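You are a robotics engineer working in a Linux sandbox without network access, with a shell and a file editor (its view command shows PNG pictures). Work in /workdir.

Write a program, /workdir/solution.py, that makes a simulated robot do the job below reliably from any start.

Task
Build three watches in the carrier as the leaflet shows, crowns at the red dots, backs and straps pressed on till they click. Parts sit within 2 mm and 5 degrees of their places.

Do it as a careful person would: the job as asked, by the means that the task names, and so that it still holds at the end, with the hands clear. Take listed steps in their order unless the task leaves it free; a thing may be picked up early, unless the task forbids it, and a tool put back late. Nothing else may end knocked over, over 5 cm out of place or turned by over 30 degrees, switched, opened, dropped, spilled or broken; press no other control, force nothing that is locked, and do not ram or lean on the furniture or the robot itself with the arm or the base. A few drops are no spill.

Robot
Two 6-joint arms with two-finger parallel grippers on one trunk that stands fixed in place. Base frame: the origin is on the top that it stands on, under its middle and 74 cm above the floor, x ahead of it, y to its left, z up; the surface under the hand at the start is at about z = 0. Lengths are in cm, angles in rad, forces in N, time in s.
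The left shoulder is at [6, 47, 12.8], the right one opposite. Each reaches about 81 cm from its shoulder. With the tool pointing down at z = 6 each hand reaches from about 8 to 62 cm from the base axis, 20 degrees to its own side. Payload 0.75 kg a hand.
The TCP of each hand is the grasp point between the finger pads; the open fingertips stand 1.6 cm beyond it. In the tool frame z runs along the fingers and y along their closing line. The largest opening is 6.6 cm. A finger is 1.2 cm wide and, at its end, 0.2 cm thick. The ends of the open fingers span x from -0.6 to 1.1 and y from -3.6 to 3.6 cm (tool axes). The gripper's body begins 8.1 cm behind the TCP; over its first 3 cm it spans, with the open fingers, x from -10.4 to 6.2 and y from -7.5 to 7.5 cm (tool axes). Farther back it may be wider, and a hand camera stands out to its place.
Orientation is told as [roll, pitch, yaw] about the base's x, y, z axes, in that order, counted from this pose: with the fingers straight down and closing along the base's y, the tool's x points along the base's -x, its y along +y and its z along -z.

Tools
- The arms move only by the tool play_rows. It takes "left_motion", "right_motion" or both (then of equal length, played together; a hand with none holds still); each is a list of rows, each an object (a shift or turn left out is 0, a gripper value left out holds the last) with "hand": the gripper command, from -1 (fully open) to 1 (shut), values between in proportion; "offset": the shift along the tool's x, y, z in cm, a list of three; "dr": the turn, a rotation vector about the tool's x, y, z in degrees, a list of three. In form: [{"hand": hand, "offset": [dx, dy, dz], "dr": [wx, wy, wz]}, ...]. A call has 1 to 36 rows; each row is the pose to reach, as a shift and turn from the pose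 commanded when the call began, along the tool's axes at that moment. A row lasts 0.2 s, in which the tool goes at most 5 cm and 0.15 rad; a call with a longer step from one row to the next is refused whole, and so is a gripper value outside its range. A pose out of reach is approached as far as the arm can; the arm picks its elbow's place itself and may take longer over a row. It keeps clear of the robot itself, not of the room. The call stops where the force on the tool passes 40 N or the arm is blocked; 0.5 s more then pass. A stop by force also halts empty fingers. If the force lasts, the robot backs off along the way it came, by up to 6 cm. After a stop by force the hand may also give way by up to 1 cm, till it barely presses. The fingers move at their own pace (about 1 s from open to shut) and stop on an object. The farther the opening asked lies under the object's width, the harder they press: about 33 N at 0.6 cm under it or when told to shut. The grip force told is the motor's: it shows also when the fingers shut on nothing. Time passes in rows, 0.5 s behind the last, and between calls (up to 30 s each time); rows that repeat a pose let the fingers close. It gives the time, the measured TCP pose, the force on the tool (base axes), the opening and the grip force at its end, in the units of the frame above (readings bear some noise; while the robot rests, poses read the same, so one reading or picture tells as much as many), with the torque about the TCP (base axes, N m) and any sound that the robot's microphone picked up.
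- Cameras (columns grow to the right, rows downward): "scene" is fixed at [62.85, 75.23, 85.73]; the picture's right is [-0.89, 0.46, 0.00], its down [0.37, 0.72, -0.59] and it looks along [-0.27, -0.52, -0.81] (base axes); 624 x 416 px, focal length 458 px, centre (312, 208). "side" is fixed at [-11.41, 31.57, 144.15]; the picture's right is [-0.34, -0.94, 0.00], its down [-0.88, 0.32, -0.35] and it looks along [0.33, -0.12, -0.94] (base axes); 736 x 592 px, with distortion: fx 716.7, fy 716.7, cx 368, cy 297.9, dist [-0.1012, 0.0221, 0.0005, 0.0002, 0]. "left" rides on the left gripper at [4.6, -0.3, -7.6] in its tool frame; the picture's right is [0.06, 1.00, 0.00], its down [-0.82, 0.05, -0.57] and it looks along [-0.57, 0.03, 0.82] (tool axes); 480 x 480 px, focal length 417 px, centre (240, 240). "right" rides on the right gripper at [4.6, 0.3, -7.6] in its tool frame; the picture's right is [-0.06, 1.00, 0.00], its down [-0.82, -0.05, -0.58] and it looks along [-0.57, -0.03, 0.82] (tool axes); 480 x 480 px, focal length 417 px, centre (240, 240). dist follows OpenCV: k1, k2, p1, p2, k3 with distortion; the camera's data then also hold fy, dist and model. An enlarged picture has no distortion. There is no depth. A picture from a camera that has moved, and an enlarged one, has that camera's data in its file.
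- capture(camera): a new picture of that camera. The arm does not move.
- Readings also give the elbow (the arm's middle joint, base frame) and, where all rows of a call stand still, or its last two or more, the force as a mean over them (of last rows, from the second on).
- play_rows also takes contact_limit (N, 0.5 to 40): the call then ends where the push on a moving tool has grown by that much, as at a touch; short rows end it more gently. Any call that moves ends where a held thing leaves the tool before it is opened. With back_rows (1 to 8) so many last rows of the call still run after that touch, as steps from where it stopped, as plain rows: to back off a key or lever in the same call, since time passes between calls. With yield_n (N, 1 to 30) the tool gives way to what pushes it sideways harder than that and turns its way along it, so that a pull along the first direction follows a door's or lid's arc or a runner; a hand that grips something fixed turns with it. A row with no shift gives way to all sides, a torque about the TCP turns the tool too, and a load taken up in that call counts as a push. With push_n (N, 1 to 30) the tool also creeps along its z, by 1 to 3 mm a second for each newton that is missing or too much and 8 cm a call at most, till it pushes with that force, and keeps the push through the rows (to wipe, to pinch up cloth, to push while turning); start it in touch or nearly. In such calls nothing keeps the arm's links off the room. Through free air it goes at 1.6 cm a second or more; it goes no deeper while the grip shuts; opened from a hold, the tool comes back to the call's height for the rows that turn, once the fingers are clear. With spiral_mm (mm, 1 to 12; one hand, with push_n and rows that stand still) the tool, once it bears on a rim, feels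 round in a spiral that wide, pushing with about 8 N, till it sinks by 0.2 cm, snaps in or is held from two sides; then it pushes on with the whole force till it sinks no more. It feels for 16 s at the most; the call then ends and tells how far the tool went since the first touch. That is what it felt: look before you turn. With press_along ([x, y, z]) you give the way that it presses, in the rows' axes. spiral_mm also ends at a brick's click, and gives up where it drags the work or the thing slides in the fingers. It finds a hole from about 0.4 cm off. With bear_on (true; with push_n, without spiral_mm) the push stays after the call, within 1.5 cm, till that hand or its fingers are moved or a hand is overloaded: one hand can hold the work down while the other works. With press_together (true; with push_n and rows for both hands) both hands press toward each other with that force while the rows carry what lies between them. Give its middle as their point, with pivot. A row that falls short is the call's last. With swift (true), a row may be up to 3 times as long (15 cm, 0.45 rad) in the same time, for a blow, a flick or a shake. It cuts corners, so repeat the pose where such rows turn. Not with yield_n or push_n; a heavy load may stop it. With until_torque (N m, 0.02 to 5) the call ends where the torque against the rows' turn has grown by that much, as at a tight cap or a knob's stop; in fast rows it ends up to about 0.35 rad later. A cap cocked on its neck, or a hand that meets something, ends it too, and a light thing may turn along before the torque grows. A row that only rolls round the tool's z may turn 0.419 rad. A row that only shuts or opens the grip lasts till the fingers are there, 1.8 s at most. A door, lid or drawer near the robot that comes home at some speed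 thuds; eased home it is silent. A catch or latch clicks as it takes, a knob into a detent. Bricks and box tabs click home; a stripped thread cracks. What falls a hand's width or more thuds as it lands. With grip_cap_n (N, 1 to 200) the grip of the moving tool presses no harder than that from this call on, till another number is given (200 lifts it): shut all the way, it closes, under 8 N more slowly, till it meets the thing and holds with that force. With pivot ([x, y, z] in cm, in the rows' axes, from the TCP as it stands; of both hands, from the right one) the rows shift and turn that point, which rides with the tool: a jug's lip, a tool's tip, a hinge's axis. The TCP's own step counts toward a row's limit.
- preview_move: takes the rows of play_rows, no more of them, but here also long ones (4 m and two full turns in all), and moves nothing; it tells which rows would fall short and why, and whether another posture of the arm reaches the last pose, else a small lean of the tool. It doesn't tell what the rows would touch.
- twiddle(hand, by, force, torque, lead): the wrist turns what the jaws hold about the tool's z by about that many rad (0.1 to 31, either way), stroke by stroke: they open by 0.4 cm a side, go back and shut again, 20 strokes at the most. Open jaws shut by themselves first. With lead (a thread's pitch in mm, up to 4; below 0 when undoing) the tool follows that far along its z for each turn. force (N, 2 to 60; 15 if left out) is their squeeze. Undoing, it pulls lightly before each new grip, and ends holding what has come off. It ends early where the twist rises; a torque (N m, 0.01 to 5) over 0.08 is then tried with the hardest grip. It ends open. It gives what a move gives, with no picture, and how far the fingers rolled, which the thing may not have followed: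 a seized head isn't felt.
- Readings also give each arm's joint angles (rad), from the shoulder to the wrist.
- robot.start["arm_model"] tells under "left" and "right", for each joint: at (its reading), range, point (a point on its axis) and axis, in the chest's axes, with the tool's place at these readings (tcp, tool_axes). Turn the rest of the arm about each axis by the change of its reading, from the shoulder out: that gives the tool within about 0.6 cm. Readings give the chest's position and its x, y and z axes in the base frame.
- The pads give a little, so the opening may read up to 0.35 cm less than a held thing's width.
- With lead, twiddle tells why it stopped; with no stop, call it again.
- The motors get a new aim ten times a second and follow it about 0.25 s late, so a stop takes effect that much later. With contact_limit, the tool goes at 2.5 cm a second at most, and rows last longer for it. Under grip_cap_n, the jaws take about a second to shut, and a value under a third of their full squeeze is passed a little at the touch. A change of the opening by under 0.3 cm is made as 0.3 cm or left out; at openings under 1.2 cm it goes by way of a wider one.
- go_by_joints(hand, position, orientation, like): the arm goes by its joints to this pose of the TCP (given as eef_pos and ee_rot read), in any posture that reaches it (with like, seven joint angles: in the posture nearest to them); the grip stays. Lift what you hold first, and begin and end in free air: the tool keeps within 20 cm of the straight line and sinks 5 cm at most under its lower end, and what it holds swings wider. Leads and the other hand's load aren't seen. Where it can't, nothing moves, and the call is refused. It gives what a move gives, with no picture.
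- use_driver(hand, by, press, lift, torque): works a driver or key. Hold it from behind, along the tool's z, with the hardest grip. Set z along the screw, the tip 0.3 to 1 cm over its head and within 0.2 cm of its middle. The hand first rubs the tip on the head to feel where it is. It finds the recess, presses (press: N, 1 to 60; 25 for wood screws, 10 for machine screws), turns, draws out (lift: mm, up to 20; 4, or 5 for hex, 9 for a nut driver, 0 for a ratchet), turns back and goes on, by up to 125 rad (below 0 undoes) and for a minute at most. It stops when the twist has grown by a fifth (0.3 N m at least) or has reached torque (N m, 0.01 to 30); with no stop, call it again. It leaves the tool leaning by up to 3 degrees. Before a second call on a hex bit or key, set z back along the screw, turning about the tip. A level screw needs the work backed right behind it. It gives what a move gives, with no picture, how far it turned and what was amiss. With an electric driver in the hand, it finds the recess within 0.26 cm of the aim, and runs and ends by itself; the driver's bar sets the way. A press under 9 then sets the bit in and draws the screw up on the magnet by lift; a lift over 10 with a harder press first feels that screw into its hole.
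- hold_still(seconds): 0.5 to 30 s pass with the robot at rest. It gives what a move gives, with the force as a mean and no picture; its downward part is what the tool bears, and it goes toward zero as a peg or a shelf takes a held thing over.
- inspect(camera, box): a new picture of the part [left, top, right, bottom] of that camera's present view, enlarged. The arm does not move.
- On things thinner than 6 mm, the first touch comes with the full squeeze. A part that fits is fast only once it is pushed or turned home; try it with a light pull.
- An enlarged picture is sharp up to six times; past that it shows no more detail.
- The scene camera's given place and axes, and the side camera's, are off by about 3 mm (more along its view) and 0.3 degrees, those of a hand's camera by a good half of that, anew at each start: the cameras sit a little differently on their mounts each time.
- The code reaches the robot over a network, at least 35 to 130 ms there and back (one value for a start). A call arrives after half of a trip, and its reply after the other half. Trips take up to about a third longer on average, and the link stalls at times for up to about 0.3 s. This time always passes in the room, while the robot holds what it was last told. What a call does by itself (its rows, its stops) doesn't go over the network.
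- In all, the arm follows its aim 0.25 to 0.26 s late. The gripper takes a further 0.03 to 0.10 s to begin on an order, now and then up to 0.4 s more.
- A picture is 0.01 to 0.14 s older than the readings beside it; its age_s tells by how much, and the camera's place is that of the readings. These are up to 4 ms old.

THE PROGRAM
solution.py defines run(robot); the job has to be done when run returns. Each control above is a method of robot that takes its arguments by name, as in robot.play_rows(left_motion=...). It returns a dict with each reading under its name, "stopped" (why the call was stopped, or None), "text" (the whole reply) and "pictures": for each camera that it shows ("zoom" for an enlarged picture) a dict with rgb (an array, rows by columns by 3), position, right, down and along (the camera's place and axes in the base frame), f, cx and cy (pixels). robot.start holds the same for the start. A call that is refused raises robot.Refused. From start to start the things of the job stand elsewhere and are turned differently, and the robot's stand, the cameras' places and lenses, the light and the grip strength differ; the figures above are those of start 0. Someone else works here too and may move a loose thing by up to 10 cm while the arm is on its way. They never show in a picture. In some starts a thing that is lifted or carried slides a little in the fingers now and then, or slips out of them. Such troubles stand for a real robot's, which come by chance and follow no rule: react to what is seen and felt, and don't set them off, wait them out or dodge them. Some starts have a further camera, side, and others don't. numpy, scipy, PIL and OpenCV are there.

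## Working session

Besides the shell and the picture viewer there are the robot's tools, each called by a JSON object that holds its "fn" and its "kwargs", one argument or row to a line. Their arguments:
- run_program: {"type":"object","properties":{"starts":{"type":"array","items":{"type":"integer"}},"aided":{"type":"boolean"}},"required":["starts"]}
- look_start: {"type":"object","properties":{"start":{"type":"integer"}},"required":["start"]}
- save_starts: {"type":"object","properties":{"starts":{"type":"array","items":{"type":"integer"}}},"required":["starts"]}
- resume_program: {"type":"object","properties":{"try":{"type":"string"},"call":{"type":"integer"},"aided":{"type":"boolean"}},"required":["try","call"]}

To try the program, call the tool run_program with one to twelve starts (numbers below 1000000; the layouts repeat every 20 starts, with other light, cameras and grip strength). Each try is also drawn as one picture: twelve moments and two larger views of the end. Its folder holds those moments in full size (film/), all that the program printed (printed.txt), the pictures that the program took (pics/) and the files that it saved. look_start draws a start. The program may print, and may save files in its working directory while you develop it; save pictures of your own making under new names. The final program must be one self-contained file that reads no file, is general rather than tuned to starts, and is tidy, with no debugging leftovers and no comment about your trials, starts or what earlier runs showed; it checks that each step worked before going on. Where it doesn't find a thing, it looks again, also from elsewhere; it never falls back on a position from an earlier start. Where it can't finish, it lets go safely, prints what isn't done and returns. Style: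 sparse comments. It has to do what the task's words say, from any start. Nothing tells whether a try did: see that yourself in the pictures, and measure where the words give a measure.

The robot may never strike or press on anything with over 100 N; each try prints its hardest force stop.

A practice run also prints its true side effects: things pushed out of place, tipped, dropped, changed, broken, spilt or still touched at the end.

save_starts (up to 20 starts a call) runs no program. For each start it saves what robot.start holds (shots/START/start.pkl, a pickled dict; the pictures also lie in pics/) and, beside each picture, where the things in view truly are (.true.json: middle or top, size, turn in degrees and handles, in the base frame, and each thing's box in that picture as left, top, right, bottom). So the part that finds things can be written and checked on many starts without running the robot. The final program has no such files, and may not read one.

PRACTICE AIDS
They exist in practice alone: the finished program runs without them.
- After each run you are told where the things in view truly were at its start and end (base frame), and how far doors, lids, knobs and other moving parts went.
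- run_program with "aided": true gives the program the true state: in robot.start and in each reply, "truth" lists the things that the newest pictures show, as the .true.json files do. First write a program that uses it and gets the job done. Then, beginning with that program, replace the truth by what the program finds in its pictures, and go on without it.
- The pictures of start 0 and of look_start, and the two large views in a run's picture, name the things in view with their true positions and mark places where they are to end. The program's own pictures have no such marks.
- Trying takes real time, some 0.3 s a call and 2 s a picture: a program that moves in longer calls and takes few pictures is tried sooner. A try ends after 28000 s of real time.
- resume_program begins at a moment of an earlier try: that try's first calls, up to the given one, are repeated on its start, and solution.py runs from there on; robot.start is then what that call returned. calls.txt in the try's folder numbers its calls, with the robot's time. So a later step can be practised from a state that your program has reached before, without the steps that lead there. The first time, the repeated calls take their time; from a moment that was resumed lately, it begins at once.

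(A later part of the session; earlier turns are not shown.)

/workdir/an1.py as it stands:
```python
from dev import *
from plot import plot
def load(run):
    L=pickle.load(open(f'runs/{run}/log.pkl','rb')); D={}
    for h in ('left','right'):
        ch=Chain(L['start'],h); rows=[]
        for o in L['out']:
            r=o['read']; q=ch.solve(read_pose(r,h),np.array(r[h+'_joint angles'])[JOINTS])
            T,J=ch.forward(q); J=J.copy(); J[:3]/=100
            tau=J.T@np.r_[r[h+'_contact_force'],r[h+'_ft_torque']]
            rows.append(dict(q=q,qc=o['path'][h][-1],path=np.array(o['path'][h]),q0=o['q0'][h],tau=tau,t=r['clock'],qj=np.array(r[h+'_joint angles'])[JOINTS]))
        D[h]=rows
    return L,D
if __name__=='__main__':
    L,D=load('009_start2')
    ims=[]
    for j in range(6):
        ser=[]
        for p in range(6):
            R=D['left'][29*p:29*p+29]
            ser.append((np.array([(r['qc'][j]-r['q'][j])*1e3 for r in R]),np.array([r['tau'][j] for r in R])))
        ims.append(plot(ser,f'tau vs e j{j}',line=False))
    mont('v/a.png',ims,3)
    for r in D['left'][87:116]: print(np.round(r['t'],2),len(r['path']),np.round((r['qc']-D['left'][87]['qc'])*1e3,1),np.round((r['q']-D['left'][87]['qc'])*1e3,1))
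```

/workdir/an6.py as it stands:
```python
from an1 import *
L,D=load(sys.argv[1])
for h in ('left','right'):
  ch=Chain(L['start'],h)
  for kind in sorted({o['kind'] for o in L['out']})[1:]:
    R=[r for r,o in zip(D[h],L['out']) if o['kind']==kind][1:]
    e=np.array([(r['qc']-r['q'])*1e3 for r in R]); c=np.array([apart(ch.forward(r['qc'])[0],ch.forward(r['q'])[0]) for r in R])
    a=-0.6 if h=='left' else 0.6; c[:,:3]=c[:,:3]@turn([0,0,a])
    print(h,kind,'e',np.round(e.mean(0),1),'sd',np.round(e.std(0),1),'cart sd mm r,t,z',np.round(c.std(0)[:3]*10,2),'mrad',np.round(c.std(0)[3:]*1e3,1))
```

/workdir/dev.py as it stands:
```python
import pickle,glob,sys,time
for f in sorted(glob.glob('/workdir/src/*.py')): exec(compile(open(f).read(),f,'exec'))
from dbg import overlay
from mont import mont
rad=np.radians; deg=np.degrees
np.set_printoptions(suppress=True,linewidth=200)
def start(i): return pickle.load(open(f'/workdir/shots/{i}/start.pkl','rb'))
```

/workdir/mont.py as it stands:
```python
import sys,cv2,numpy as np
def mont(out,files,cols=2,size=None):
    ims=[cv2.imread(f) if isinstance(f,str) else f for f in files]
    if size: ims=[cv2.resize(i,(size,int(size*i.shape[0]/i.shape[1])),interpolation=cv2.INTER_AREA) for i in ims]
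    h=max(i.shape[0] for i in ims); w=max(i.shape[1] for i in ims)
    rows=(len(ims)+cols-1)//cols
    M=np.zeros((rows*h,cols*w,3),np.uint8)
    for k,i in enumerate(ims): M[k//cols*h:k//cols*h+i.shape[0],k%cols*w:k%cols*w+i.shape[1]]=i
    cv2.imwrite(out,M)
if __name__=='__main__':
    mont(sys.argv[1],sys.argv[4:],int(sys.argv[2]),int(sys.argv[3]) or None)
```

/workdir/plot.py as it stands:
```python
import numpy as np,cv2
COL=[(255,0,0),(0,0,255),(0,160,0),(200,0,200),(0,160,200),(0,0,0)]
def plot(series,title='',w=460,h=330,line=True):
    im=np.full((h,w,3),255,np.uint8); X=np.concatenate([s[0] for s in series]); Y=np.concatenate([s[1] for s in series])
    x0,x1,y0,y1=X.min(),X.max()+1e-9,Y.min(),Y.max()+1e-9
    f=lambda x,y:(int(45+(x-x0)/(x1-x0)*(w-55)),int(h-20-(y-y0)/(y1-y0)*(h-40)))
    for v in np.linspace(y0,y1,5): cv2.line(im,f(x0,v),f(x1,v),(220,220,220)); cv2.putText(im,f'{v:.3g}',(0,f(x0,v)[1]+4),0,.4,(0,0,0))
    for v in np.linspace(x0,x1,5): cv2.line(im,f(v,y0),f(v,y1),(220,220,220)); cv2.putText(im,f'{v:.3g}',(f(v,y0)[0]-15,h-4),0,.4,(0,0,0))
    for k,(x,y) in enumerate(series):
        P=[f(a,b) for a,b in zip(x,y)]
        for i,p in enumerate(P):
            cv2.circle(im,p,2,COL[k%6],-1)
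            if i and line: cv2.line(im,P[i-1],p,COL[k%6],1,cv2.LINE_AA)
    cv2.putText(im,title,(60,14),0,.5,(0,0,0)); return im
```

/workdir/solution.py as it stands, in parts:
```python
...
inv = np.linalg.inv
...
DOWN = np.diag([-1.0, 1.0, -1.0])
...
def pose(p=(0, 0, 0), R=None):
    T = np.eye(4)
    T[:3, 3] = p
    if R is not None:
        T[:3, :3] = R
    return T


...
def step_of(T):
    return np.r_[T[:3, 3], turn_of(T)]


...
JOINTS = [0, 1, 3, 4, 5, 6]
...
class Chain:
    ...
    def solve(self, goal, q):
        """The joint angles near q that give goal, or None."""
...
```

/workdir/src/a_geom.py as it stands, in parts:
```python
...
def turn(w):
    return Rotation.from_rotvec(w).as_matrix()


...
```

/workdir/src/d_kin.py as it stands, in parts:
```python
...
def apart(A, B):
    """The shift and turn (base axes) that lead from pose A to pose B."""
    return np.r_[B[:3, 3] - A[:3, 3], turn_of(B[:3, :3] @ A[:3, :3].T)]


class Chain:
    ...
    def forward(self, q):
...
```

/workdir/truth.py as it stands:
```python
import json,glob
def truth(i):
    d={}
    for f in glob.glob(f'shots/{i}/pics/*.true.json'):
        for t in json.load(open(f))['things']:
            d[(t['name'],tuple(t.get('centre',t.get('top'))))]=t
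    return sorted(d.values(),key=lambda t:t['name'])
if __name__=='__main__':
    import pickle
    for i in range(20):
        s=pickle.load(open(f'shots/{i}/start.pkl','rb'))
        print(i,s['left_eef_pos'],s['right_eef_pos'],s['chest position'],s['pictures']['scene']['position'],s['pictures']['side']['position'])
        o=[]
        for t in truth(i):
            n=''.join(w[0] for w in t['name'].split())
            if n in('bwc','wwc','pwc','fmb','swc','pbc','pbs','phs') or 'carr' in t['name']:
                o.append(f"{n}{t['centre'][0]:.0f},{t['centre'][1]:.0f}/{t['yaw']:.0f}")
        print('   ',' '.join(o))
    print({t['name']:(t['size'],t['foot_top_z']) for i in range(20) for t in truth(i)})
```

```bash
cd /workdir; python an6.py 013_start2
```

```text
left 0 e [-1.7 -8.1  0.4  1.  -4.8  0.1] sd [1.6 2.6 5.8 1.2 4.6 3. ] cart sd mm r,t,z [0.94 0.7  1.72] mrad [1.9 3.2 2.5]
left 1 e [ 2.7 -1.6 -2.1  3.5  4.   1. ] sd [2.5 3.4 5.4 1.7 3.6 2.4] cart sd mm r,t,z [0.81 1.07 0.78] mrad [1.8 1.5 0.8]
left 2 e [ 2.1 -4.  -0.9  4.3  3.6  1.5] sd [1.5 3.  5.1 1.5 3.7 3. ] cart sd mm r,t,z [0.84 0.52 0.74] mrad [1.8 2.2 2.5]
left 3 e [ -0.3 -24.9  -8.4  -0.5  -0.3  -0.7] sd [1.7 2.5 3.2 1.4 2.6 2.3] cart sd mm r,t,z [0.63 0.78 1.27] mrad [1.4 1.7 1.2]
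left 4 e [  0.  -22.   -5.7   2.1   1.    1. ] sd [1.9 2.3 3.3 1.5 2.3 2.2] cart sd mm r,t,z [0.81 0.91 1.05] mrad [2.2 2.3 2.1]
left 5 e [ 1.4 -2.8  0.2  4.5  4.2  1.1] sd [1.2 3.8 7.1 1.5 4.2 2.2] cart sd mm r,t,z [1.17 0.45 0.65] mrad [1.6 1.3 2.3]
left 6 e [ 2.  -5.4 -0.3  1.7  1.3 -4.4] sd [1.  3.1 4.  1.7 3.  2.7] cart sd mm r,t,z [0.7  0.47 0.8 ] mrad [2.7 2.4 1.8]
right 0 e [ -1.4 -15.1   1.7   2.   -6.9  -1.8] sd [1.3 6.8 7.4 1.1 4.  2.7] cart sd mm r,t,z [0.99 0.81 3.94] mrad [4.9 6.4 2.4]
right 1 e [ 2.4 -2.7 -1.6  4.9  3.9  2. ] sd [1.7 4.  9.  1.1 5.5 3.9] cart sd mm r,t,z [0.88 0.9  1.07] mrad [1.5 1.9 3.1]
right 2 e [ 2.5 -4.9 -0.6  2.6  2.7  5. ] sd [1.  4.6 8.3 1.9 5.6 2. ] cart sd mm r,t,z [0.81 0.42 0.76] mrad [2.6 3.1 1.9]
right 3 e [ -0.4 -29.3 -10.2  -0.   -0.4  -0.9] sd [1.2 4.8 7.  1.7 4.5 1.4] cart sd mm r,t,z [0.92 0.64 2.74] mrad [2.9 4.  1. ]
right 4 e [  0.4 -25.6  -6.1   1.8   3.3   1.6] sd [1.8 5.6 7.2 1.  4.1 2.6] cart sd mm r,t,z [0.75 1.03 2.45] mrad [2.7 3.5 2. ]
right 5 e [ 3.  -2.9 -3.   4.6  5.8  3.7] sd [2.5 4.8 7.5 1.1 4.1 3.3] cart sd mm r,t,z [0.78 1.33 1.29] mrad [1.6 2.3 2.8]
right 6 e [ 2.1 -8.4  0.   1.2  1.1 -5. ] sd [1.3 3.9 6.5 1.7 5.3 2.3] cart sd mm r,t,z [0.68 0.77 0.72] mrad [2.3 3.7 1.9]
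```

```bash
cd /workdir; cat > an7.py <<'E'
from an1 import *
L,D=load('013_start2')
ims=[]
for h in ('left','right'):
  ch=Chain(L['start'],h); T0=ch.forward(D[h][0]['qc'])[0]; S=[[] for _ in range(6)]
  for kind in (1,2,5,6):
    R=[r for r,o in zip(D[h],L['out']) if o['kind']==kind]
    c=np.array([apart(T0,ch.forward(r['qc'])[0]) for r in R]); m=np.array([apart(T0,ch.forward(r['q'])[0]) for r in R])
    d=m-c; d-=d.mean(0)
    for i in range(6): S[i].append((c[:,i]*(10 if i<3 else 1e3),(d+c)[:,i]*(10 if i<3 else 1e3)))
  ims+=[plot(S[i],f'{h} meas vs cmd {i}',line=False) for i in (0,1,2,5)]
L,D=load('010_start2'); h='left'; ch=Chain(L['start'],h); T0=ch.forward(D[h][0]['qc'])[0]
for j in (0,3,4,5):
    R=D[h][1+55*j:1+55*j+55]; m=np.array([apart(T0,ch.forward(r['q'])[0]) for r in R]); m-=m.mean(0)
    ims.append(plot([(np.arange(55),m[:,i]*(10 if i<3 else 200)) for i in range(6)],f'stair j{j} xyz mm, rot/5mrad'))
mont('v/a.png',ims,4)
E
python an7.py
```

```text
(no output)
```

View /workdir/v/a.png

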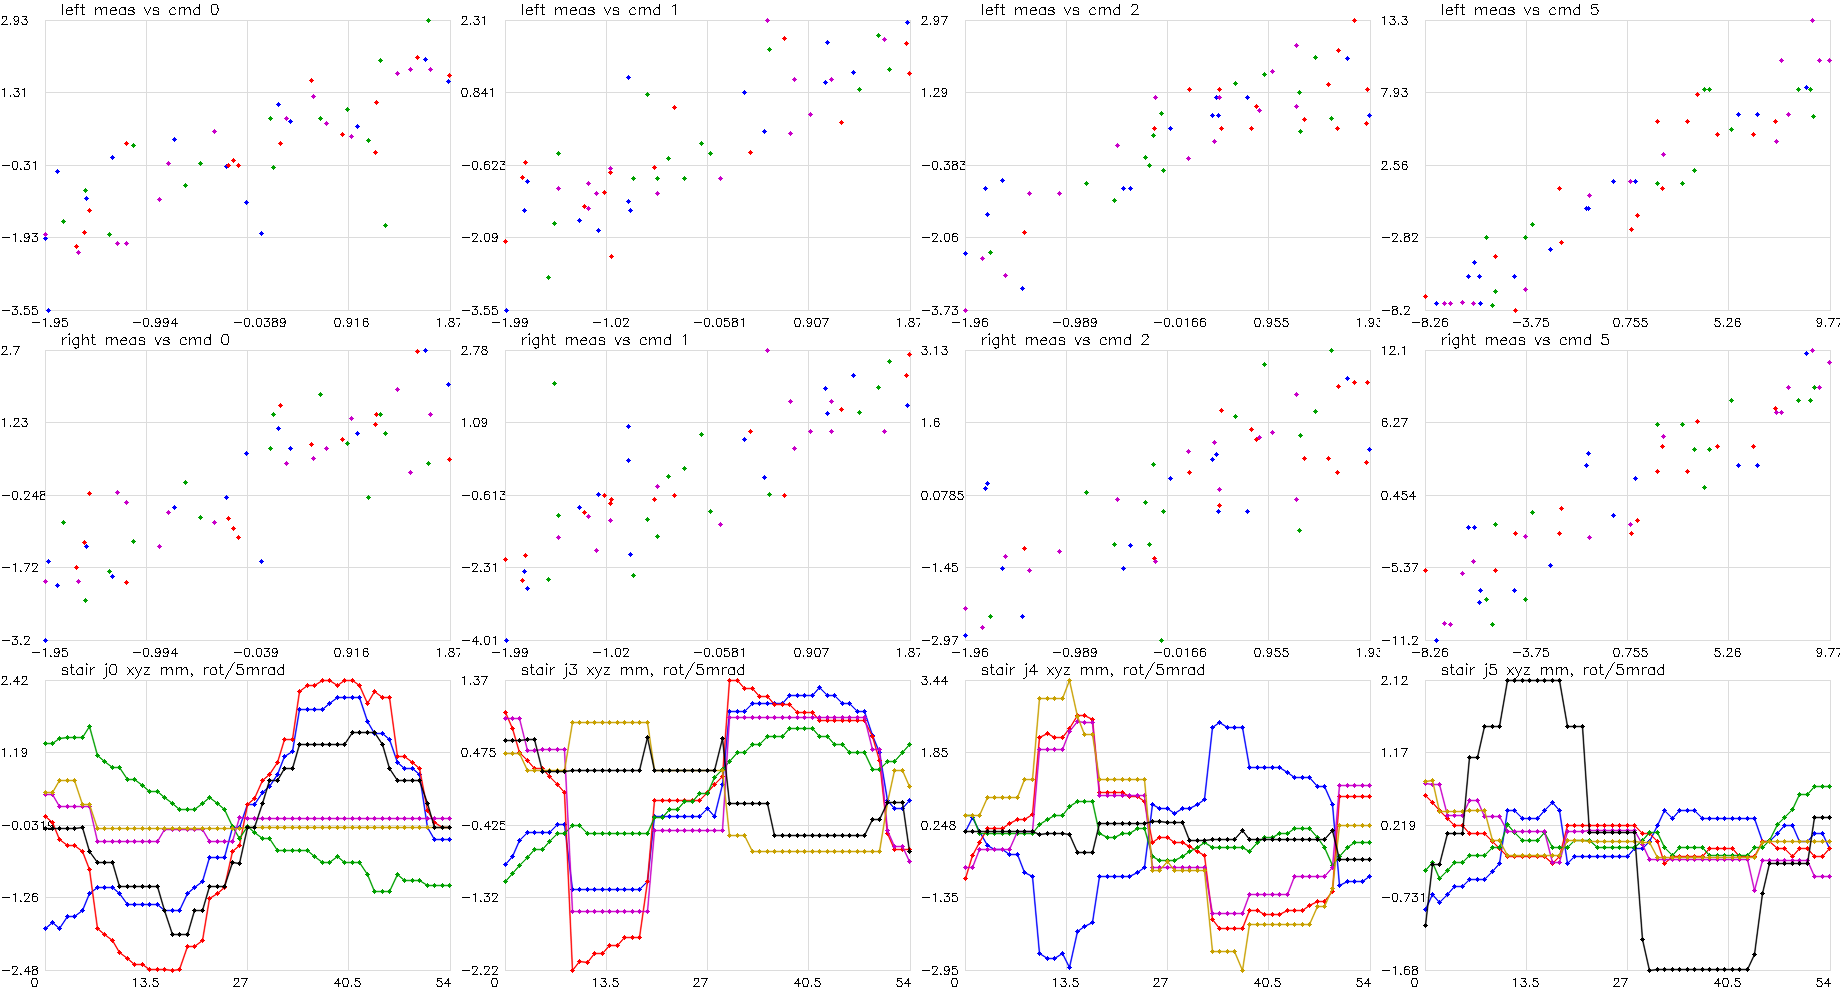

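```bash
cd /workdir; cat > an8.py <<'E'
from an1 import *
L,D=load('013_start2')
res={};C={}
for h in ('left','right'):
  ch=Chain(L['start'],h); T0=ch.forward(D[h][0]['qc'])[0]
  c=np.array([apart(T0,ch.forward(r['qc'])[0]) for r in D[h]])[1:]; m=np.array([apart(T0,ch.forward(r['q'])[0]) for r in D[h]])[1:]
  d=(m-c).reshape(7,14,6); d-=d.mean(1,keepdims=True); res[h]=d.reshape(-1,6)*[10,10,10,1e3,1e3,1e3]; C[h]=c*[10,10,10,1e3,1e3,1e3]
print(np.round(np.corrcoef(res['left'].T,res['right'].T),2))
ims=[plot([(np.arange(98),res[h][:,i]) for h in res],f'res {i}',w=900,h=230) for i in (0,1,2,5)]
dc=np.diff(C['left'],axis=0)
ims+=[plot([(dc[:,i],res[h][1:,i]) for h in res],f'res vs dcmd {i}',w=900,h=230,line=False) for i in (0,1,2,5)]
mont('v/a.png',[ims[k] for k in (0,4,1,5,2,6,3,7)],2)
E
python an8.py
```

```text
[[ 1.   -0.17  0.23 -0.02 -0.19  0.04  0.13  0.18  0.02  0.02 -0.07 -0.12]
 [-0.17  1.   -0.42  0.25  0.32 -0.02  0.05 -0.1  -0.33 -0.26  0.32  0.03]
 [ 0.23 -0.42  1.   -0.49 -0.6   0.07  0.22  0.26  0.31  0.34 -0.34  0.15]
 [-0.02  0.25 -0.49  1.    0.53 -0.08 -0.09 -0.01 -0.08 -0.07  0.16 -0.19]
 [-0.19  0.32 -0.6   0.53  1.    0.06 -0.05 -0.09 -0.13 -0.08  0.15 -0.09]
 [ 0.04 -0.02  0.07 -0.08  0.06  1.    0.13  0.09  0.15  0.13 -0.19  0.21]
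 [ 0.13  0.05  0.22 -0.09 -0.05  0.13  1.    0.02  0.31  0.27 -0.39  0.02]
 [ 0.18 -0.1   0.26 -0.01 -0.09  0.09  0.02  1.    0.31  0.37 -0.36  0.06]
 [ 0.02 -0.33  0.31 -0.08 -0.13  0.15  0.31  0.31  1.    0.78 -0.85  0.06]
 [ 0.02 -0.26  0.34 -0.07 -0.08  0.13  0.27  0.37  0.78  1.   -0.81  0.05]
 [-0.07  0.32 -0.34  0.16  0.15 -0.19 -0.39 -0.36 -0.85 -0.81  1.   -0.14]
 [-0.12  0.03  0.15 -0.19 -0.09  0.21  0.02  0.06  0.06  0.05 -0.14  1.  ]]
```

View /workdir/v/a.png

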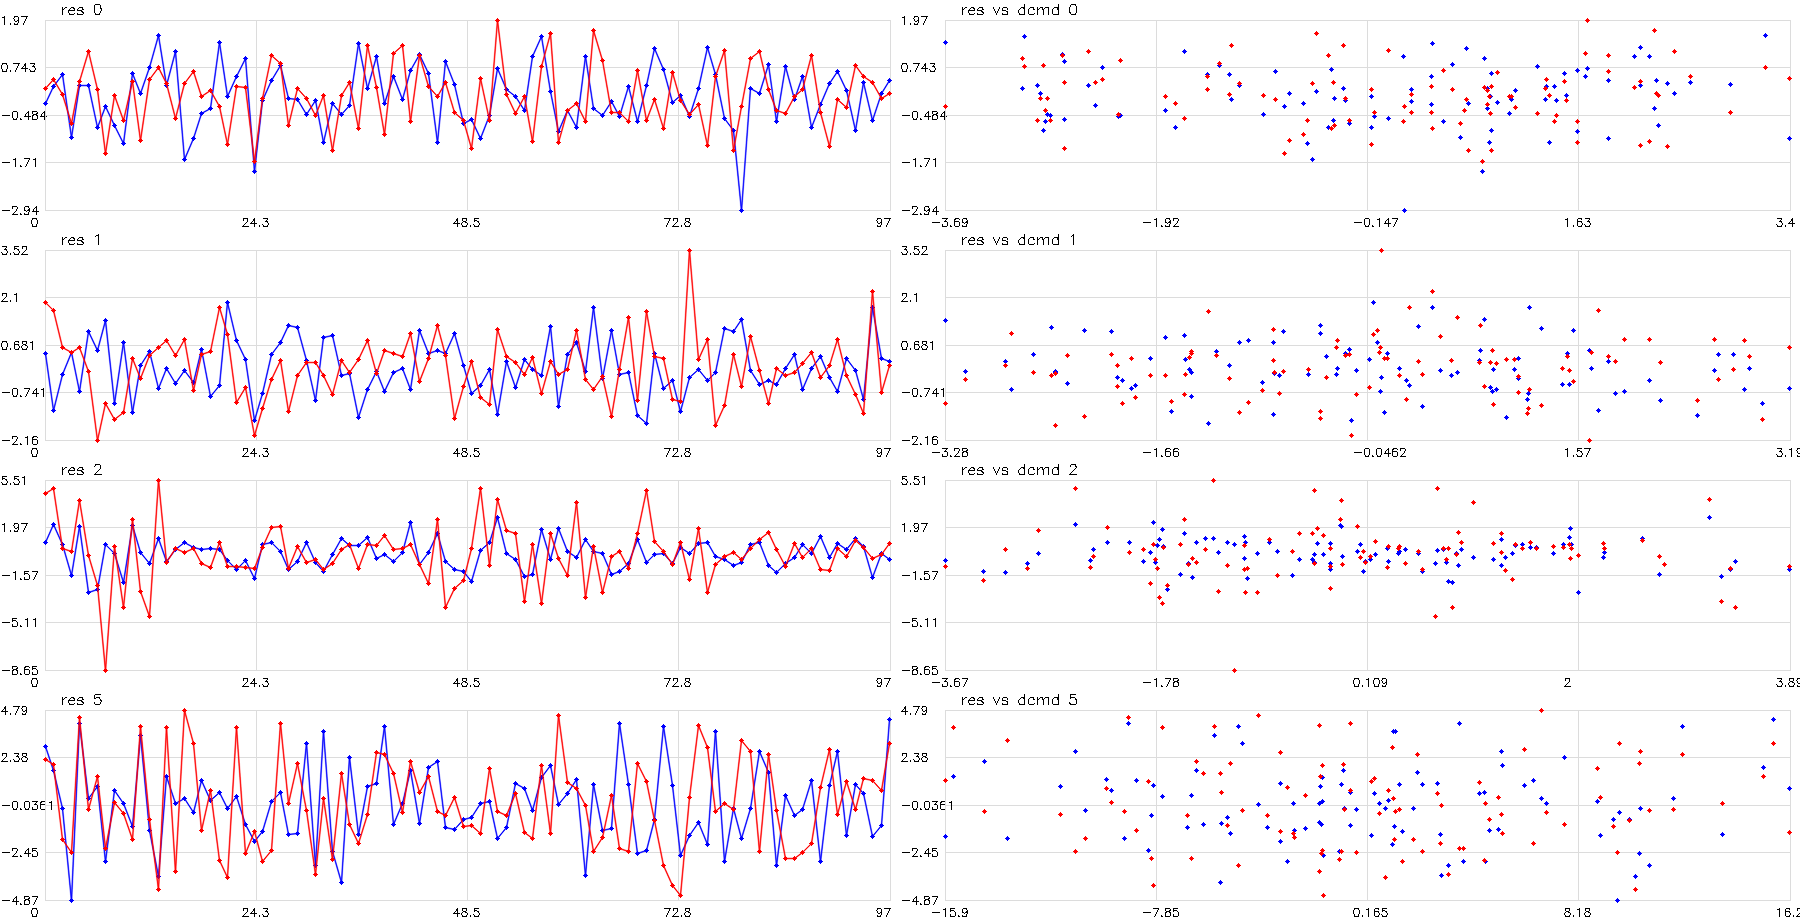

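```bash
cd /workdir; cat > an9.py <<'E'
from an1 import *
L,D=load('013_start2')
for h in ('left','right'):
  ch=Chain(L['start'],h)
  for kind in (1,2,3,6):
    R=[r for r,o in zip(D[h],L['out']) if o['kind']==kind][1:]
    e=np.array([(r['qc']-r['qj'])*1e3 for r in R]); c=np.array([apart(ch.forward(r['qc'])[0],ch.forward(r['qj'])[0]) for r in R]);  n=np.array([apart(ch.forward(r['q'])[0],ch.forward(r['qj'])[0]) for r in R])
    a=-0.6 if h=='left' else 0.6; c[:,:3]=c[:,:3]@turn([0,0,a]);n[:,:3]=n[:,:3]@turn([0,0,a])
    print(h,kind,'sd',np.round(e.std(0),1),'cart sd mm r,t,z',np.round(c.std(0)[:3]*10,2),'mrad',np.round(c.std(0)[3:]*1e3,1),' pose-vs-joint',np.round(n.std(0)*[10,10,10,1e3,1e3,1e3],2))
R=[r for r,o in zip(D['right'],L['out']) if o['kind']==2]
for r in R: print(np.round((r['qc']-r['qj'])*1e3,1), np.round((r['qc']-R[0]['qc'])*1e3,1))
E
python an9.py; cat runs/013_start2/calls.txt | head -8 | cut -c1-300
```

```text
left 1 sd [2.5 3.4 5.3 1.2 3.6 2.5] cart sd mm r,t,z [0.79 1.11 0.82] mrad [1.6 1.7 0.9]  pose-vs-joint [0.22 0.22 0.33 0.85 1.   0.7 ]
left 2 sd [1.5 2.6 5.2 1.2 3.8 3.1] cart sd mm r,t,z [0.84 0.62 0.84] mrad [1.4 2.2 2.8]  pose-vs-joint [0.26 0.25 0.41 1.2  0.9  1.13]
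left 3 sd [1.8 2.5 3.5 1.3 2.5 2.3] cart sd mm r,t,z [0.75 0.89 1.28] mrad [1.6 1.7 1.5]  pose-vs-joint [0.19 0.34 0.33 0.83 0.92 1.48]
left 6 sd [1.3 3.  3.6 1.9 2.5 2.3] cart sd mm r,t,z [0.63 0.67 0.85] mrad [2.5 1.9 1.8]  pose-vs-joint [0.19 0.4  0.27 0.79 0.92 1.19]
right 1 sd [2.  4.2 9.2 1.1 6.3 3.9] cart sd mm r,t,z [0.82 1.04 1.08] mrad [2.  2.  3.6]  pose-vs-joint [0.12 0.43 0.34 0.86 0.77 1.14]
right 2 sd [1.3 3.9 7.1 1.8 4.5 2.1] cart sd mm r,t,z [0.79 0.56 0.7 ] mrad [2.6 2.4 1.8]  pose-vs-joint [0.23 0.35 0.27 0.9  1.46 0.85]
right 3 sd [1.3 4.7 7.  1.8 4.5 1.9] cart sd mm r,t,z [0.89 0.8  2.89] mrad [3.1 4.1 1.4]  pose-vs-joint [0.21 0.36 0.39 1.05 0.99 0.9 ]
right 6 sd [1.4 3.7 5.8 1.4 4.7 2.2] cart sd mm r,t,z [0.69 0.88 0.71] mrad [2.4 3.6 2.4]  pose-vs-joint [0.2  0.43 0.44 1.01 1.09 1.13]
[  2.7  -0.1 -12.2   5.5   6.6   7.6] [0. 0. 0. 0. 0. 0.]
[ 3.6 -5.7  1.6  3.5 -0.7  7.6] [-5.1 -1.5  1.9 -0.  -0.3 -0. ]
[ 3.8 -8.3  5.   2.5 -2.5  5.3] [ -1.  -11.2  24.2   0.  -13.1   8.7]
[ 2.6 -5.6 -0.   3.5 -0.2  1.9] [ 0.9  1.5 -1.8  0.   0.2  7.3]
[ 5.8 -8.4  0.8 -1.5  1.8  7.9] [-3.   2.7 -5.9  0.   3.2  2.3]
[  3.9   1.4 -13.8   0.5   7.6   3.9] [-5.8  1.5 -2.5  0.   1.   0.3]
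[ 2.8  0.  -7.9  0.5  8.1  6.2] [-3.9 -0.9  6.4  0.  -5.5  7.6]
[ 4.2 -2.2 -2.5  0.5  5.9  7. ] [ -2.6 -14.1  25.8   0.  -11.7   1.4]
[ 1.3 -2.  -8.1  2.5  7.3  1.1] [ -1.4  -8.9  22.2  -0.  -13.3  -0.5]
[ 4.9 -8.5  8.6  0.5  2.1  5.2] [ 3.2 -2.4  3.9  0.  -1.5 15.6]
[ 2.1 -4.4  1.1  3.5  0.6  7.6] [-2.6 -0.3  3.3  0.  -3.  13. ]
[ 1.2  0.4 -6.6  3.5  4.5  4.6] [-0.5 -0.5  4.6  0.  -4.1  2.9]
[ 4.4 -5.9  1.8  2.5  5.3  6.8] [-4.3  3.2  4.1  0.  -7.3  5.2]
[  3.  -12.4  13.8   5.5  -8.2   4.5] [ 1.3  5.7 -8.   0.   2.2  3.9]
1 1.3 s go_by_joints
2 3.0 s go_by_joints
3 6.3 s play_rows
4 7.9 s play_rows
5 9.5 s play_rows
6 11.0 s play_rows
7 12.6 s play_rows
8 14.2 s play_rows
```

```bash
cd /workdir; cat > body.py <<'E'
import pickle,time
def run(robot):
    S=('left','right'); ch={h:Chain(robot.start,h) for h in S}; cmd={}; qc={}; out=[]; t0=time.time(); rng=np.random.default_rng(2)
    for h,s in zip(S,(1,-1)):
        r=robot.go_by_joints(hand=h,position=[28,28*s,20],orientation=[0,0,0]); cmd[h]=pose([28,28*s,20],DOWN)
        qc[h]=ch[h].solve(cmd[h],np.array(r[h+'_joint angles'])[JOINTS])
    def play(path,kind,**kw):
        for h in S:
            rows=[]
            for q in path[h]:
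                T=ch[h].forward(q)[0]; d=step_of(inv(cmd[h])@T); rows.append({'offset':d[:3].tolist(),'dr':np.degrees(d[3:]).tolist()})
            kw[h+'_motion']=rows; cmd[h]=T
        r=robot.play_rows(**kw); out.append(dict(q0=dict(qc),path=path,read=r,kind=kind))
        for h in S: qc[h]=path[h][-1]
        if r['stopped']: print(r['stopped'])
        return r
    ang=0.6
    T0={h:pose([6+rr*np.cos(ang),s*(47-rr*np.sin(ang)),9],DOWN) for h,s,rr in zip(S,(1,-1),(46,55))}
    g0={h:ch[h].solve(T0[h],qc[h]) for h in S}
    play({h:[qc[h]+(g0[h]-qc[h])*min(k,12)/12 for k in range(1,15)] for h in S},kind=-1)
    d=np.array([-14,-65,-35,-15,-25,-20])*1e-3; E=np.eye(6)*1e-3
    try:
      for kind in range(10):
        for n in range(12):
          path={}; kw={}
          for h in S:
            g=g0[h]; ap=[g+d/2,g+d,g+d,g+d*.66,g+d*.33,g]
            path[h]=[[g],[g+E[5]*30,g],[g-E[1]*6,g],[g+E[0]*1,g],ap,ap+[g]*4,ap,ap,ap,ap[:-1]][kind]
          if kind==7: kw=dict(contact_limit=40)
          if kind==8: kw=dict(yield_n=30)
          play(path,kind,**kw)
          if kind==6: out.pop(); play({h:[g0[h]] for h in S},kind)
          if kind==9:
            for h in S:
              r=robot.go_by_joints(hand=h,position=T0[h][:3,3].tolist(),orientation=[0,0,0]); cmd[h]=T0[h]; qc[h]=g0[h]
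            out[-1]['read']=r; out[-1]['path']={h:[g0[h]] for h in S}
    except Exception as e: print(kind,e)
    pickle.dump(dict(start=robot.start,out=out),open('log.pkl','wb')); print('real',time.time()-t0)
E
cat src/*.py body.py > solution.py
```

```text
(no output)
```

{"fn": "run_program", "kwargs": {
  "starts": [2],
  "aided": true
}}

```text
start 2: the program ran to its end; ended at 250 s after 159 calls; force stops 0; side effects: none; picture: runs/014_start2/film.png
truly, at the start (base frame, cm): black watch case middle [31.7, 29.5, 0.5], turned -97.0 degrees; framed main board middle [51.2, 40.1, 1.5], turned -96.0 degrees; silver watch cell middle [43.6, 41.0, 1.5], turned -96.0 degrees; white watch case middle [25.0, 37.8, 0.5], turned 127.0 degrees; framed main board middle [50.3, 32.7, 1.5], turned -96.0 degrees; silver watch cell middle [42.8, 33.5, 1.5], turned -96.0 degrees; pink watch case middle [16.7, 9.5, 0.5], turned -144.0 degrees; framed main board middle [49.5, 25.2, 1.5], turned -96.0 degrees; silver watch cell middle [41.9, 26.1, 1.5], turned -96.0 degrees; black back cover middle [22.1, -42.5, 1.6], turned -86.0 degrees; black buckle strap middle [34.3, -41.2, 1.4], turned -86.0 degrees; black holed strap middle [35.9, -45.7, 1.3], turned -86.0 degrees; white back cover middle [21.2, -27.6, 1.6], turned -86.0 degrees; white buckle strap middle [33.1, -22.8, 1.4], turned -86.0 degrees; white holed strap middle [34.8, -27.3, 1.3], turned -86.0 degrees; pink back cover middle [21.6, -35.0, 1.6], turned -86.0 degrees
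truly, at the end (base frame, cm): black watch case middle [31.7, 29.5, 0.5], turned -97.0 degrees; framed main board middle [51.2, 40.1, 1.5], turned -96.0 degrees; silver watch cell middle [43.6, 41.0, 1.5], turned -96.0 degrees; white watch case middle [25.0, 37.8, 0.5], turned 127.0 degrees; framed main board middle [50.3, 32.7, 1.5], turned -96.0 degrees; silver watch cell middle [42.8, 33.5, 1.5], turned -96.0 degrees; pink watch case middle [16.7, 9.5, 0.5], turned -144.0 degrees; framed main board middle [49.5, 25.2, 1.5], turned -96.0 degrees; silver watch cell middle [41.9, 26.1, 1.5], turned -96.0 degrees; black back cover middle [22.1, -42.5, 1.6], turned -86.0 degrees; black buckle strap middle [34.3, -41.2, 1.4], turned -86.0 degrees; black holed strap middle [35.9, -45.7, 1.3], turned -86.0 degrees; white back cover middle [21.2, -27.6, 1.6], turned -86.0 degrees; white buckle strap middle [33.1, -22.8, 1.4], turned -86.0 degrees; white holed strap middle [34.8, -27.3, 1.3], turned -86.0 degrees; pink back cover middle [21.6, -35.0, 1.6], turned -86.0 degrees
real 109.48044776916504
```

```bash
cd /workdir; python an6.py 014_start2
```

```text
left 0 e [-3.1 -7.5 -6.   1.5 -7.3 -3.5] sd [0.3 1.  1.7 0.5 0.8 0.4] cart sd mm r,t,z [0.47 0.09 0.05] mrad [0.4 1.1 0. ]
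left 1 e [ -0.1 -10.1  -4.3   0.7  -0.8  -5.2] sd [0.9 1.1 0.9 1.2 1.7 3.2] cart sd mm r,t,z [0.27 0.4  0.52] mrad [1.2 1.5 2.9]
left 2 e [  0.5 -12.   -5.7   0.5   0.6  -4.6] sd [0.3 0.4 0.4 0.6 0.4 0.5] cart sd mm r,t,z [0.14 0.07 0.07] mrad [0.3 0.6 0. ]
left 3 e [  0.2 -13.1  -5.8   1.6   2.4  -3.6] sd [0.3 0.3 0.4 1.  0.3 0.2] cart sd mm r,t,z [0.09 0.05 0.14] mrad [0.5 1.  0.5]
left 4 e [ 2.6 -4.4  1.4  3.   2.6  2.4] sd [2.3 2.6 3.5 1.3 1.4 3.4] cart sd mm r,t,z [0.75 0.93 0.43] mrad [1.4 1.4 2.3]
left 5 e [ 3.1 -6.9  0.8  1.5  2.8  4.2] sd [1.2 1.8 3.6 1.2 2.2 2.5] cart sd mm r,t,z [0.82 0.59 0.72] mrad [1.7 2.4 2. ]
left 6 e [ 2.5 -5.3 -2.3  1.6  3.1  4.3] sd [0.8 2.5 4.1 1.7 2.3 1.7] cart sd mm r,t,z [0.9  0.44 1.05] mrad [2.  2.8 1.9]
left 7 e [ 3.1 -5.  -0.1  1.9  3.2  3.5] sd [1.  1.8 2.1 0.6 2.2 2.1] cart sd mm r,t,z [0.51 0.43 0.81] mrad [1.1 1.2 2.3]
left 8 e [ 2.5 -0.9 -4.6  2.1  5.5  2.9] sd [1.3 1.1 1.2 2.3 1.8 1.9] cart sd mm r,t,z [0.21 0.35 0.27] mrad [2.1 1.9 2. ]
left 9 e [ 2.  -6.1  0.1  2.9  2.3  3.4] sd [0.8 1.5 2.4 1.5 2.8 3.3] cart sd mm r,t,z [0.45 0.21 0.45] mrad [1.9 2.5 3. ]
right 0 e [ -3.3  -1.7 -24.5   1.6  12.7  -3.9] sd [0.3 0.8 1.3 0.3 0.7 0.7] cart sd mm r,t,z [0.2  0.17 0.13] mrad [0.  0.6 0.9]
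right 1 e [ -2.3 -13.9  -1.    1.4  -5.5  -5.2] sd [0.3 1.2 1.6 0.8 1.  2.2] cart sd mm r,t,z [0.13 0.17 0.23] mrad [1.  0.  2.3]
right 2 e [ -1.7 -14.8 -10.7   2.3   3.6  -2.6] sd [0.3 0.8 2.2 0.6 1.8 0.8] cart sd mm r,t,z [0.22 0.1  0.63] mrad [0.8 0.4 1. ]
right 3 e [ -1.6 -18.6  -3.2   2.5   0.7  -1.6] sd [0.1 0.7 1.4 0.  0.7 0.1] cart sd mm r,t,z [0.13 0.03 0.1 ] mrad [0. 0. 0.]
right 4 e [ 2.5 -2.3 -4.9  3.6  6.6  3.8] sd [1.4 2.9 5.7 0.9 3.  1.8] cart sd mm r,t,z [0.66 0.75 0.7 ] mrad [1.4 1.2 1. ]
right 5 e [ 2.9 -3.5 -5.7  2.5  6.8  4.6] sd [2.  3.8 7.5 0.9 4.7 2.1] cart sd mm r,t,z [0.76 1.07 0.77] mrad [1.2 1.5 1.8]
right 6 e [ 2.9 -6.3 -2.   2.9  3.4  4.2] sd [1.1 3.2 6.6 0.9 3.3 1.3] cart sd mm r,t,z [0.99 0.52 1.51] mrad [2.7 3.4 0.9]
right 7 e [ 2.2 -4.4 -2.7  2.6  4.   3.8] sd [1.4 3.1 5.1 1.7 2.8 2. ] cart sd mm r,t,z [0.75 0.83 1.01] mrad [2.1 3.3 1.5]
right 8 e [ 3.8 -3.8 -3.7  3.6  6.9  4.6] sd [0.6 2.6 4.7 0.8 3.2 1.8] cart sd mm r,t,z [0.54 0.2  0.4 ] mrad [1.6 1.4 1.8]
right 9 e [ 4.6 -4.5 -2.4  0.7  4.7  5.3] sd [0.4 2.4 2.7 1.  3.2 1.8] cart sd mm r,t,z [0.62 0.2  0.83] mrad [2.3 3.5 1.9]
```

```bash
cd /workdir; cat > an10.py <<'E'
from an1 import *
L,D=load('010_start2')
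for k in range(56,100):
    print(k,*[ (np.round((D[h][k]['qj']-D[h][0]['qc'])*1e3).astype(int)) for h in ('left','right')], np.round((D['left'][k]['qc']-D['left'][0]['qc'])*1e3)[1], np.round(D['left'][k]['t'],2))
L,D=load('014_start2')
for k in range(1,62):
    print(L['out'][k]['kind'],*[ (np.round((D[h][k]['qj']-D[h][0]['qc'])*1e3).astype(int)) for h in ('left','right')], np.round(D['left'][k]['t'],2))
E
python an10.py
```

```text
56 [ 2 14  5 -2 -2  3] [ 1 17  7  0 -2 -1] 4.0 49.7
57 [ 2 16  5 -2  1  3] [ 1 17  9  0 -4  0] 8.0 50.4
58 [ 2 16  5 -2  1  1] [ 1 21  7  0  1 -1] 12.0 51.2
59 [ 0 21  5  0  1  1] [-1 21  7  0  0 -1] 16.0 52.0
60 [ 0 25  5  0  1  0] [-1 26  7  0  0 -1] 20.0 52.7
61 [ 0 27  7  0 -2  0] [-1 33  5  0  0 -1] 24.0 53.5
62 [ 0 34  7  2  1  0] [-1 36  5  0  1 -1] 28.0 54.2
63 [ 0 35  7  2  1  0] [-1 40  5  0  1 -1] 32.0 55.0
64 [ 0 37  7  2 -2  0] [-1 45  4  0  1 -1] 36.0 55.8
65 [ 0 46  7  2  1  0] [-1 49  4  0  3 -1] 40.0 56.5
66 [ 0 48  7  2  1  0] [-1 54  4  0  3 -1] 44.0 57.3
67 [ 0 53  7  2 -1 -2] [-1 54  4  0  1 -1] 48.0 58.1
68 [-1 53  5  2  1 -2] [-1 54  4  0  1 -1] 44.0 58.8
69 [-1 55  5  2  1 -2] [-1 56  2  0  3 -1] 40.0 59.6
70 [-1 55  5  2  5 -2] [-1 54  2  0  3 -1] 36.0 60.4
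71 [-1 55  5 -2  3 -2] [-1 54  2  0  1 -1] 32.0 61.1
72 [-1 55  5 -2  3 -2] [-1 54  4 -2  5 -1] 28.0 62.0
73 [-1 53  5  2  3 -4] [-1 56  2 -2  5 -1] 24.0 62.8
74 [-1 53  3  2  3 -4] [-1 54  4 -3  3 -1] 20.0 63.5
75 [-1 53  3  2  3 -4] [-1 54  2 -3  3 -1] 16.0 64.3
76 [-1 53  3  2  3 -4] [-1 54  2  0  3 -1] 12.0 65.1
77 [-1 53  3  2  3 -4] [-1 54  0 -2  5 -1] 8.0 65.9
78 [ 0 49  3 -3  5 -2] [-1 54  0 -2  5 -1] 4.0 66.6
79 [ 0 44  3  0  3 -2] [-1 52 -3 -2  8  0] -0.0 67.4
80 [ 0 44  3  0  3 -2] [-1 49 -3  0  7 -1] -4.0 68.2
81 [ 0 35  3  0  1 -2] [-1 45 -3 -2  5 -1] -8.0 68.9
82 [ 0 32  3  0  1 -2] [-1 45 -3 -2  7 -1] -12.0 69.7
83 [ 0 30  3  0  3 -2] [ 1 42 -3  0  7 -1] -16.0 70.4
84 [ 0 23  3  2  3 -2] [ 1 33 -3 -2  7 -1] -20.0 71.2
85 [ 0 21  2  2  3 -2] [ 1 26  0  0  1 -1] -24.0 71.9
86 [ 0 13  2  0  1  0] [ 1 26  0  0  3 -1] -28.0 72.7
87 [ 0 13  3  0  1 -2] [ 1 21  0 -2  3 -1] -32.0 73.5
88 [ 0  9  2  0  3 -2] [ 1 21 -2 -2  8 -1] -36.0 74.2
89 [ 0  0  2  0 -1  0] [ 1 21 -3  2  8 -1] -40.0 75.1
90 [ 0 -1  2  0  1  0] [ 1  5 -3 -2  5 -1] -44.0 75.8
91 [ 0 -3  2  0  3  0] [ 1  5 -3 -2  5 -1] -48.0 76.6
92 [ 0 -3  2  0  3  0] [ 1  5 -2 -2  5 -1] -44.0 77.4
93 [ 0 -3  2  0  1  0] [ 1  3  2 -2 -2 -1] -40.0 78.1
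94 [ 0 -3  3  0  1  0] [ 1  3  7  2 -6 -1] -36.0 79.0
95 [ 0 -5  7  0 -1 -2] [ 1  3  0 -2  5 -1] -32.0 79.7
96 [ 0 -5  7  0  1 -2] [ 1  3  0 -2  5 -1] -28.0 80.5
97 [ 0 -5  7  0 -1 -2] [ 1  3  4 -2 -4 -1] -24.0 81.2
98 [ 0 -5  7  0 -2 -2] [ 1  3  4 -2  0 -1] -20.0 82.0
99 [ 0 -5  7  0 -2 -2] [ 1  3  5 -2 -4 -1] -16.0 82.8
0 [4 6 9 0 8 3] [  3   0  26   0 -11   4] 7.1
0 [4 6 7 0 8 3] [  3   1  26   0 -11   4] 7.9
0 [4 7 7 0 8 3] [  3   1  25   0 -11   4] 8.6
0 [4 7 7 0 8 3] [  3   1  25   0 -11   4] 9.4
0 [4 7 7 0 8 3] [  3   1  25   0 -11   4] 10.2
0 [2 7 5 0 8 3] [  3   1  23   0 -11   4] 10.9
0 [2 7 5 0 8 3] [  3   1  23   0 -11   4] 11.7
0 [2 7 5 0 6 3] [  3   1  23   0 -11   2] 12.4
0 [2 7 5 0 6 3] [  1   3  23   0 -11   2] 13.2
0 [2 7 5 0 6 3] [  1   3  21   0 -11   2] 14.0
0 [2 9 3 0 6 3] [  1   3  21   0 -11   2] 14.7
0 [2 9 3 0 6 3] [ 1  3 19  0 -9  2] 15.5
1 [2 9 3 0 6 8] [ 1  3 19  0 -9  9] 16.4
1 [2 9 3 0 3 8] [ 1 12  2  0  5  4] 17.4
1 [0 9 3 0 3 1] [ 1 14  0  0  7  6] 18.4
1 [ 0  9  3 -3 -1 12] [ 1 14  0  0  7  0] 19.4
1 [ 0 11  3 -2  3  8] [ 1 14  0  0  5  4] 20.4
1 [ 0 11  3  2  1  3] [ 1 14  0 -2  7  7] 21.3
1 [ 0 11  3 -2 -1  5] [ 1 14  0 -2  5  2] 22.3
1 [ 0 11  3  0  1  5] [ 1 14  0 -2  5  6] 23.2
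1 [ 0 11  3  0 -2  5] [ 1 14  0 -2  5  4] 24.2
1 [-1 11  3  2  1  0] [ 1 15 -2 -2  7  6] 25.2
1 [-1 11  5  3 -2  5] [ 1 15  0 -2  7  6] 26.1
1 [-1 11  5  0  1  5] [ 1 15  0 -3  7  4] 27.1
2 [-1 13  5  0  1  5] [ 1 15  7  0 -4  2] 28.1
2 [-1 13  5  0  1  5] [ 1 15  9  0  0  2] 29.0
2 [-1 13  5  0  1  5] [ 1 15  9 -2  0  2] 30.0
2 [-1 13  5  0  1  5] [ 1 15  7 -2  0  2] 30.9
2 [ 0 13  5  0  1  5] [ 1 15  7 -2  0  2] 31.9
2 [ 0 13  5  0  1  5] [ 1 15  7 -2  0  2] 32.9
2 [ 0 13  5  0  1  5] [ 1 15  7 -2  0  2] 33.8
2 [ 0 13  3  0  3  5] [ 1 15  7 -2  0  2] 34.8
2 [ 0 13  3  0  1  5] [ 1 15 12 -2 -6  2] 35.7
2 [ 0 13  3  0  1  5] [ 1 15 12 -2 -4  2] 36.7
2 [ 0 13  3  0  1  5] [ 1 15 12 -2 -4  2] 37.7
2 [ 0 13  5  0 -1  5] [ 1 15  7 -2 -2  2] 38.6
3 [ 0 13  5  0 -2  5] [ 1 15  7 -2 -2  2] 39.7
3 [ 0 13  5  0 -2  5] [ 1 15  7 -2 -2  2] 40.6
3 [ 0 13  5  0 -2  5] [ 1 15  7 -2 -2  2] 41.8
3 [ 0 13  5  0 -2  5] [ 1 17  7 -2 -2  2] 42.7
3 [ 0 14  5  0 -2  5] [ 1 17  7 -2 -2  2] 43.7
3 [ 0 14  5  0 -2  5] [ 1 17  5 -2 -2  2] 44.7
3 [ 0 14  5  0 -2  5] [ 1 17  5 -2 -2  2] 45.6
3 [ 0 14  5  0 -2  5] [ 1 17  5 -2 -2  2] 46.6
3 [ 0 14  5  0 -2  5] [ 1 17  5 -2 -2  2] 47.6
3 [ 0 14  5  0 -2  5] [ 1 17  5 -2 -2  2] 48.6
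3 [ 0 14  5  0 -2  5] [ 1 17  5 -2 -2  2] 49.5
3 [ 0 14  5  0 -2  5] [ 1 17  7 -2 -2  2] 50.5
4 [-5  4  3 -2 -6 -2] [-4  1  5 -2 -7 -7] 52.2
4 [-3  4  0  0 -2  0] [-2  3  5 -3 -6 -5] 54.0
4 [-3  4  0 -3 -2 -6] [-2  5  0 -3 -6 -5] 55.8
4 [-3  6 -4 -2 -1 -2] [-4  3  7 -3 -7 -5] 57.6
4 [ -1  11 -11  -3   1   1] [-6  0 12 -3 -9 -7] 59.4
4 [-1  4 -2 -5 -1 -6] [-4  0  7 -3 -7 -3] 61.1
4 [ 0  2  2 -3 -1  1] [-2  3  2 -3 -4 -1] 62.9
4 [-1  0  3 -3 -4  1] [-2  0  9 -3 -9 -5] 64.7
4 [-5  6  0 -2 -2 -6] [-4  5  2 -2 -6 -7] 66.4
4 [-7  6 -7 -2 -2 -7] [ -6   8 -10  -2   1  -7] 68.2
4 [-5  7 -7 -2 -1 -6] [ -2   3   7  -2 -11  -1] 69.9
4 [ 0  6 -4 -2 -1  0] [-2 -2 11 -5 -7 -3] 71.7
5 [-5  6  2  0 -6 -7] [-1  3 12  0 -9 -3] 74.2
```

```bash
cd /workdir; ls shots/2/pics; python -c "
from mont import mont
mont('v/a.png',[f'shots/{i}/pics/000_side.png' for i in (0,2,5,7,11,16)],3,620)"; python - <<'E'
import json
from truth import truth
print({t['name'] for i in range(20) for t in truth(i)})
print(truth(2)[0])
E
```

```text
000_left.json
000_left.png
000_left.true.json
000_right.json
000_right.png
000_right.true.json
000_scene.json
000_scene.png
000_scene.true.json
000_side.json
000_side.png
000_side.true.json
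{'white watch case', 'black watch case', 'pink watch case', 'pink back cover', 'white back cover', 'black back cover', 'black holed strap', 'black buckle strap', 'white holed strap', 'silver watch cell', 'framed main board', 'white buckle strap'}
{'name': 'black back cover', 'centre': [22.1, -42.5, 1.6], 'size': [3.8, 4.5, 0.6], 'yaw': -86.0, 'tilt': 0, 'foot_top_z': [1.3, 1.9]}
```

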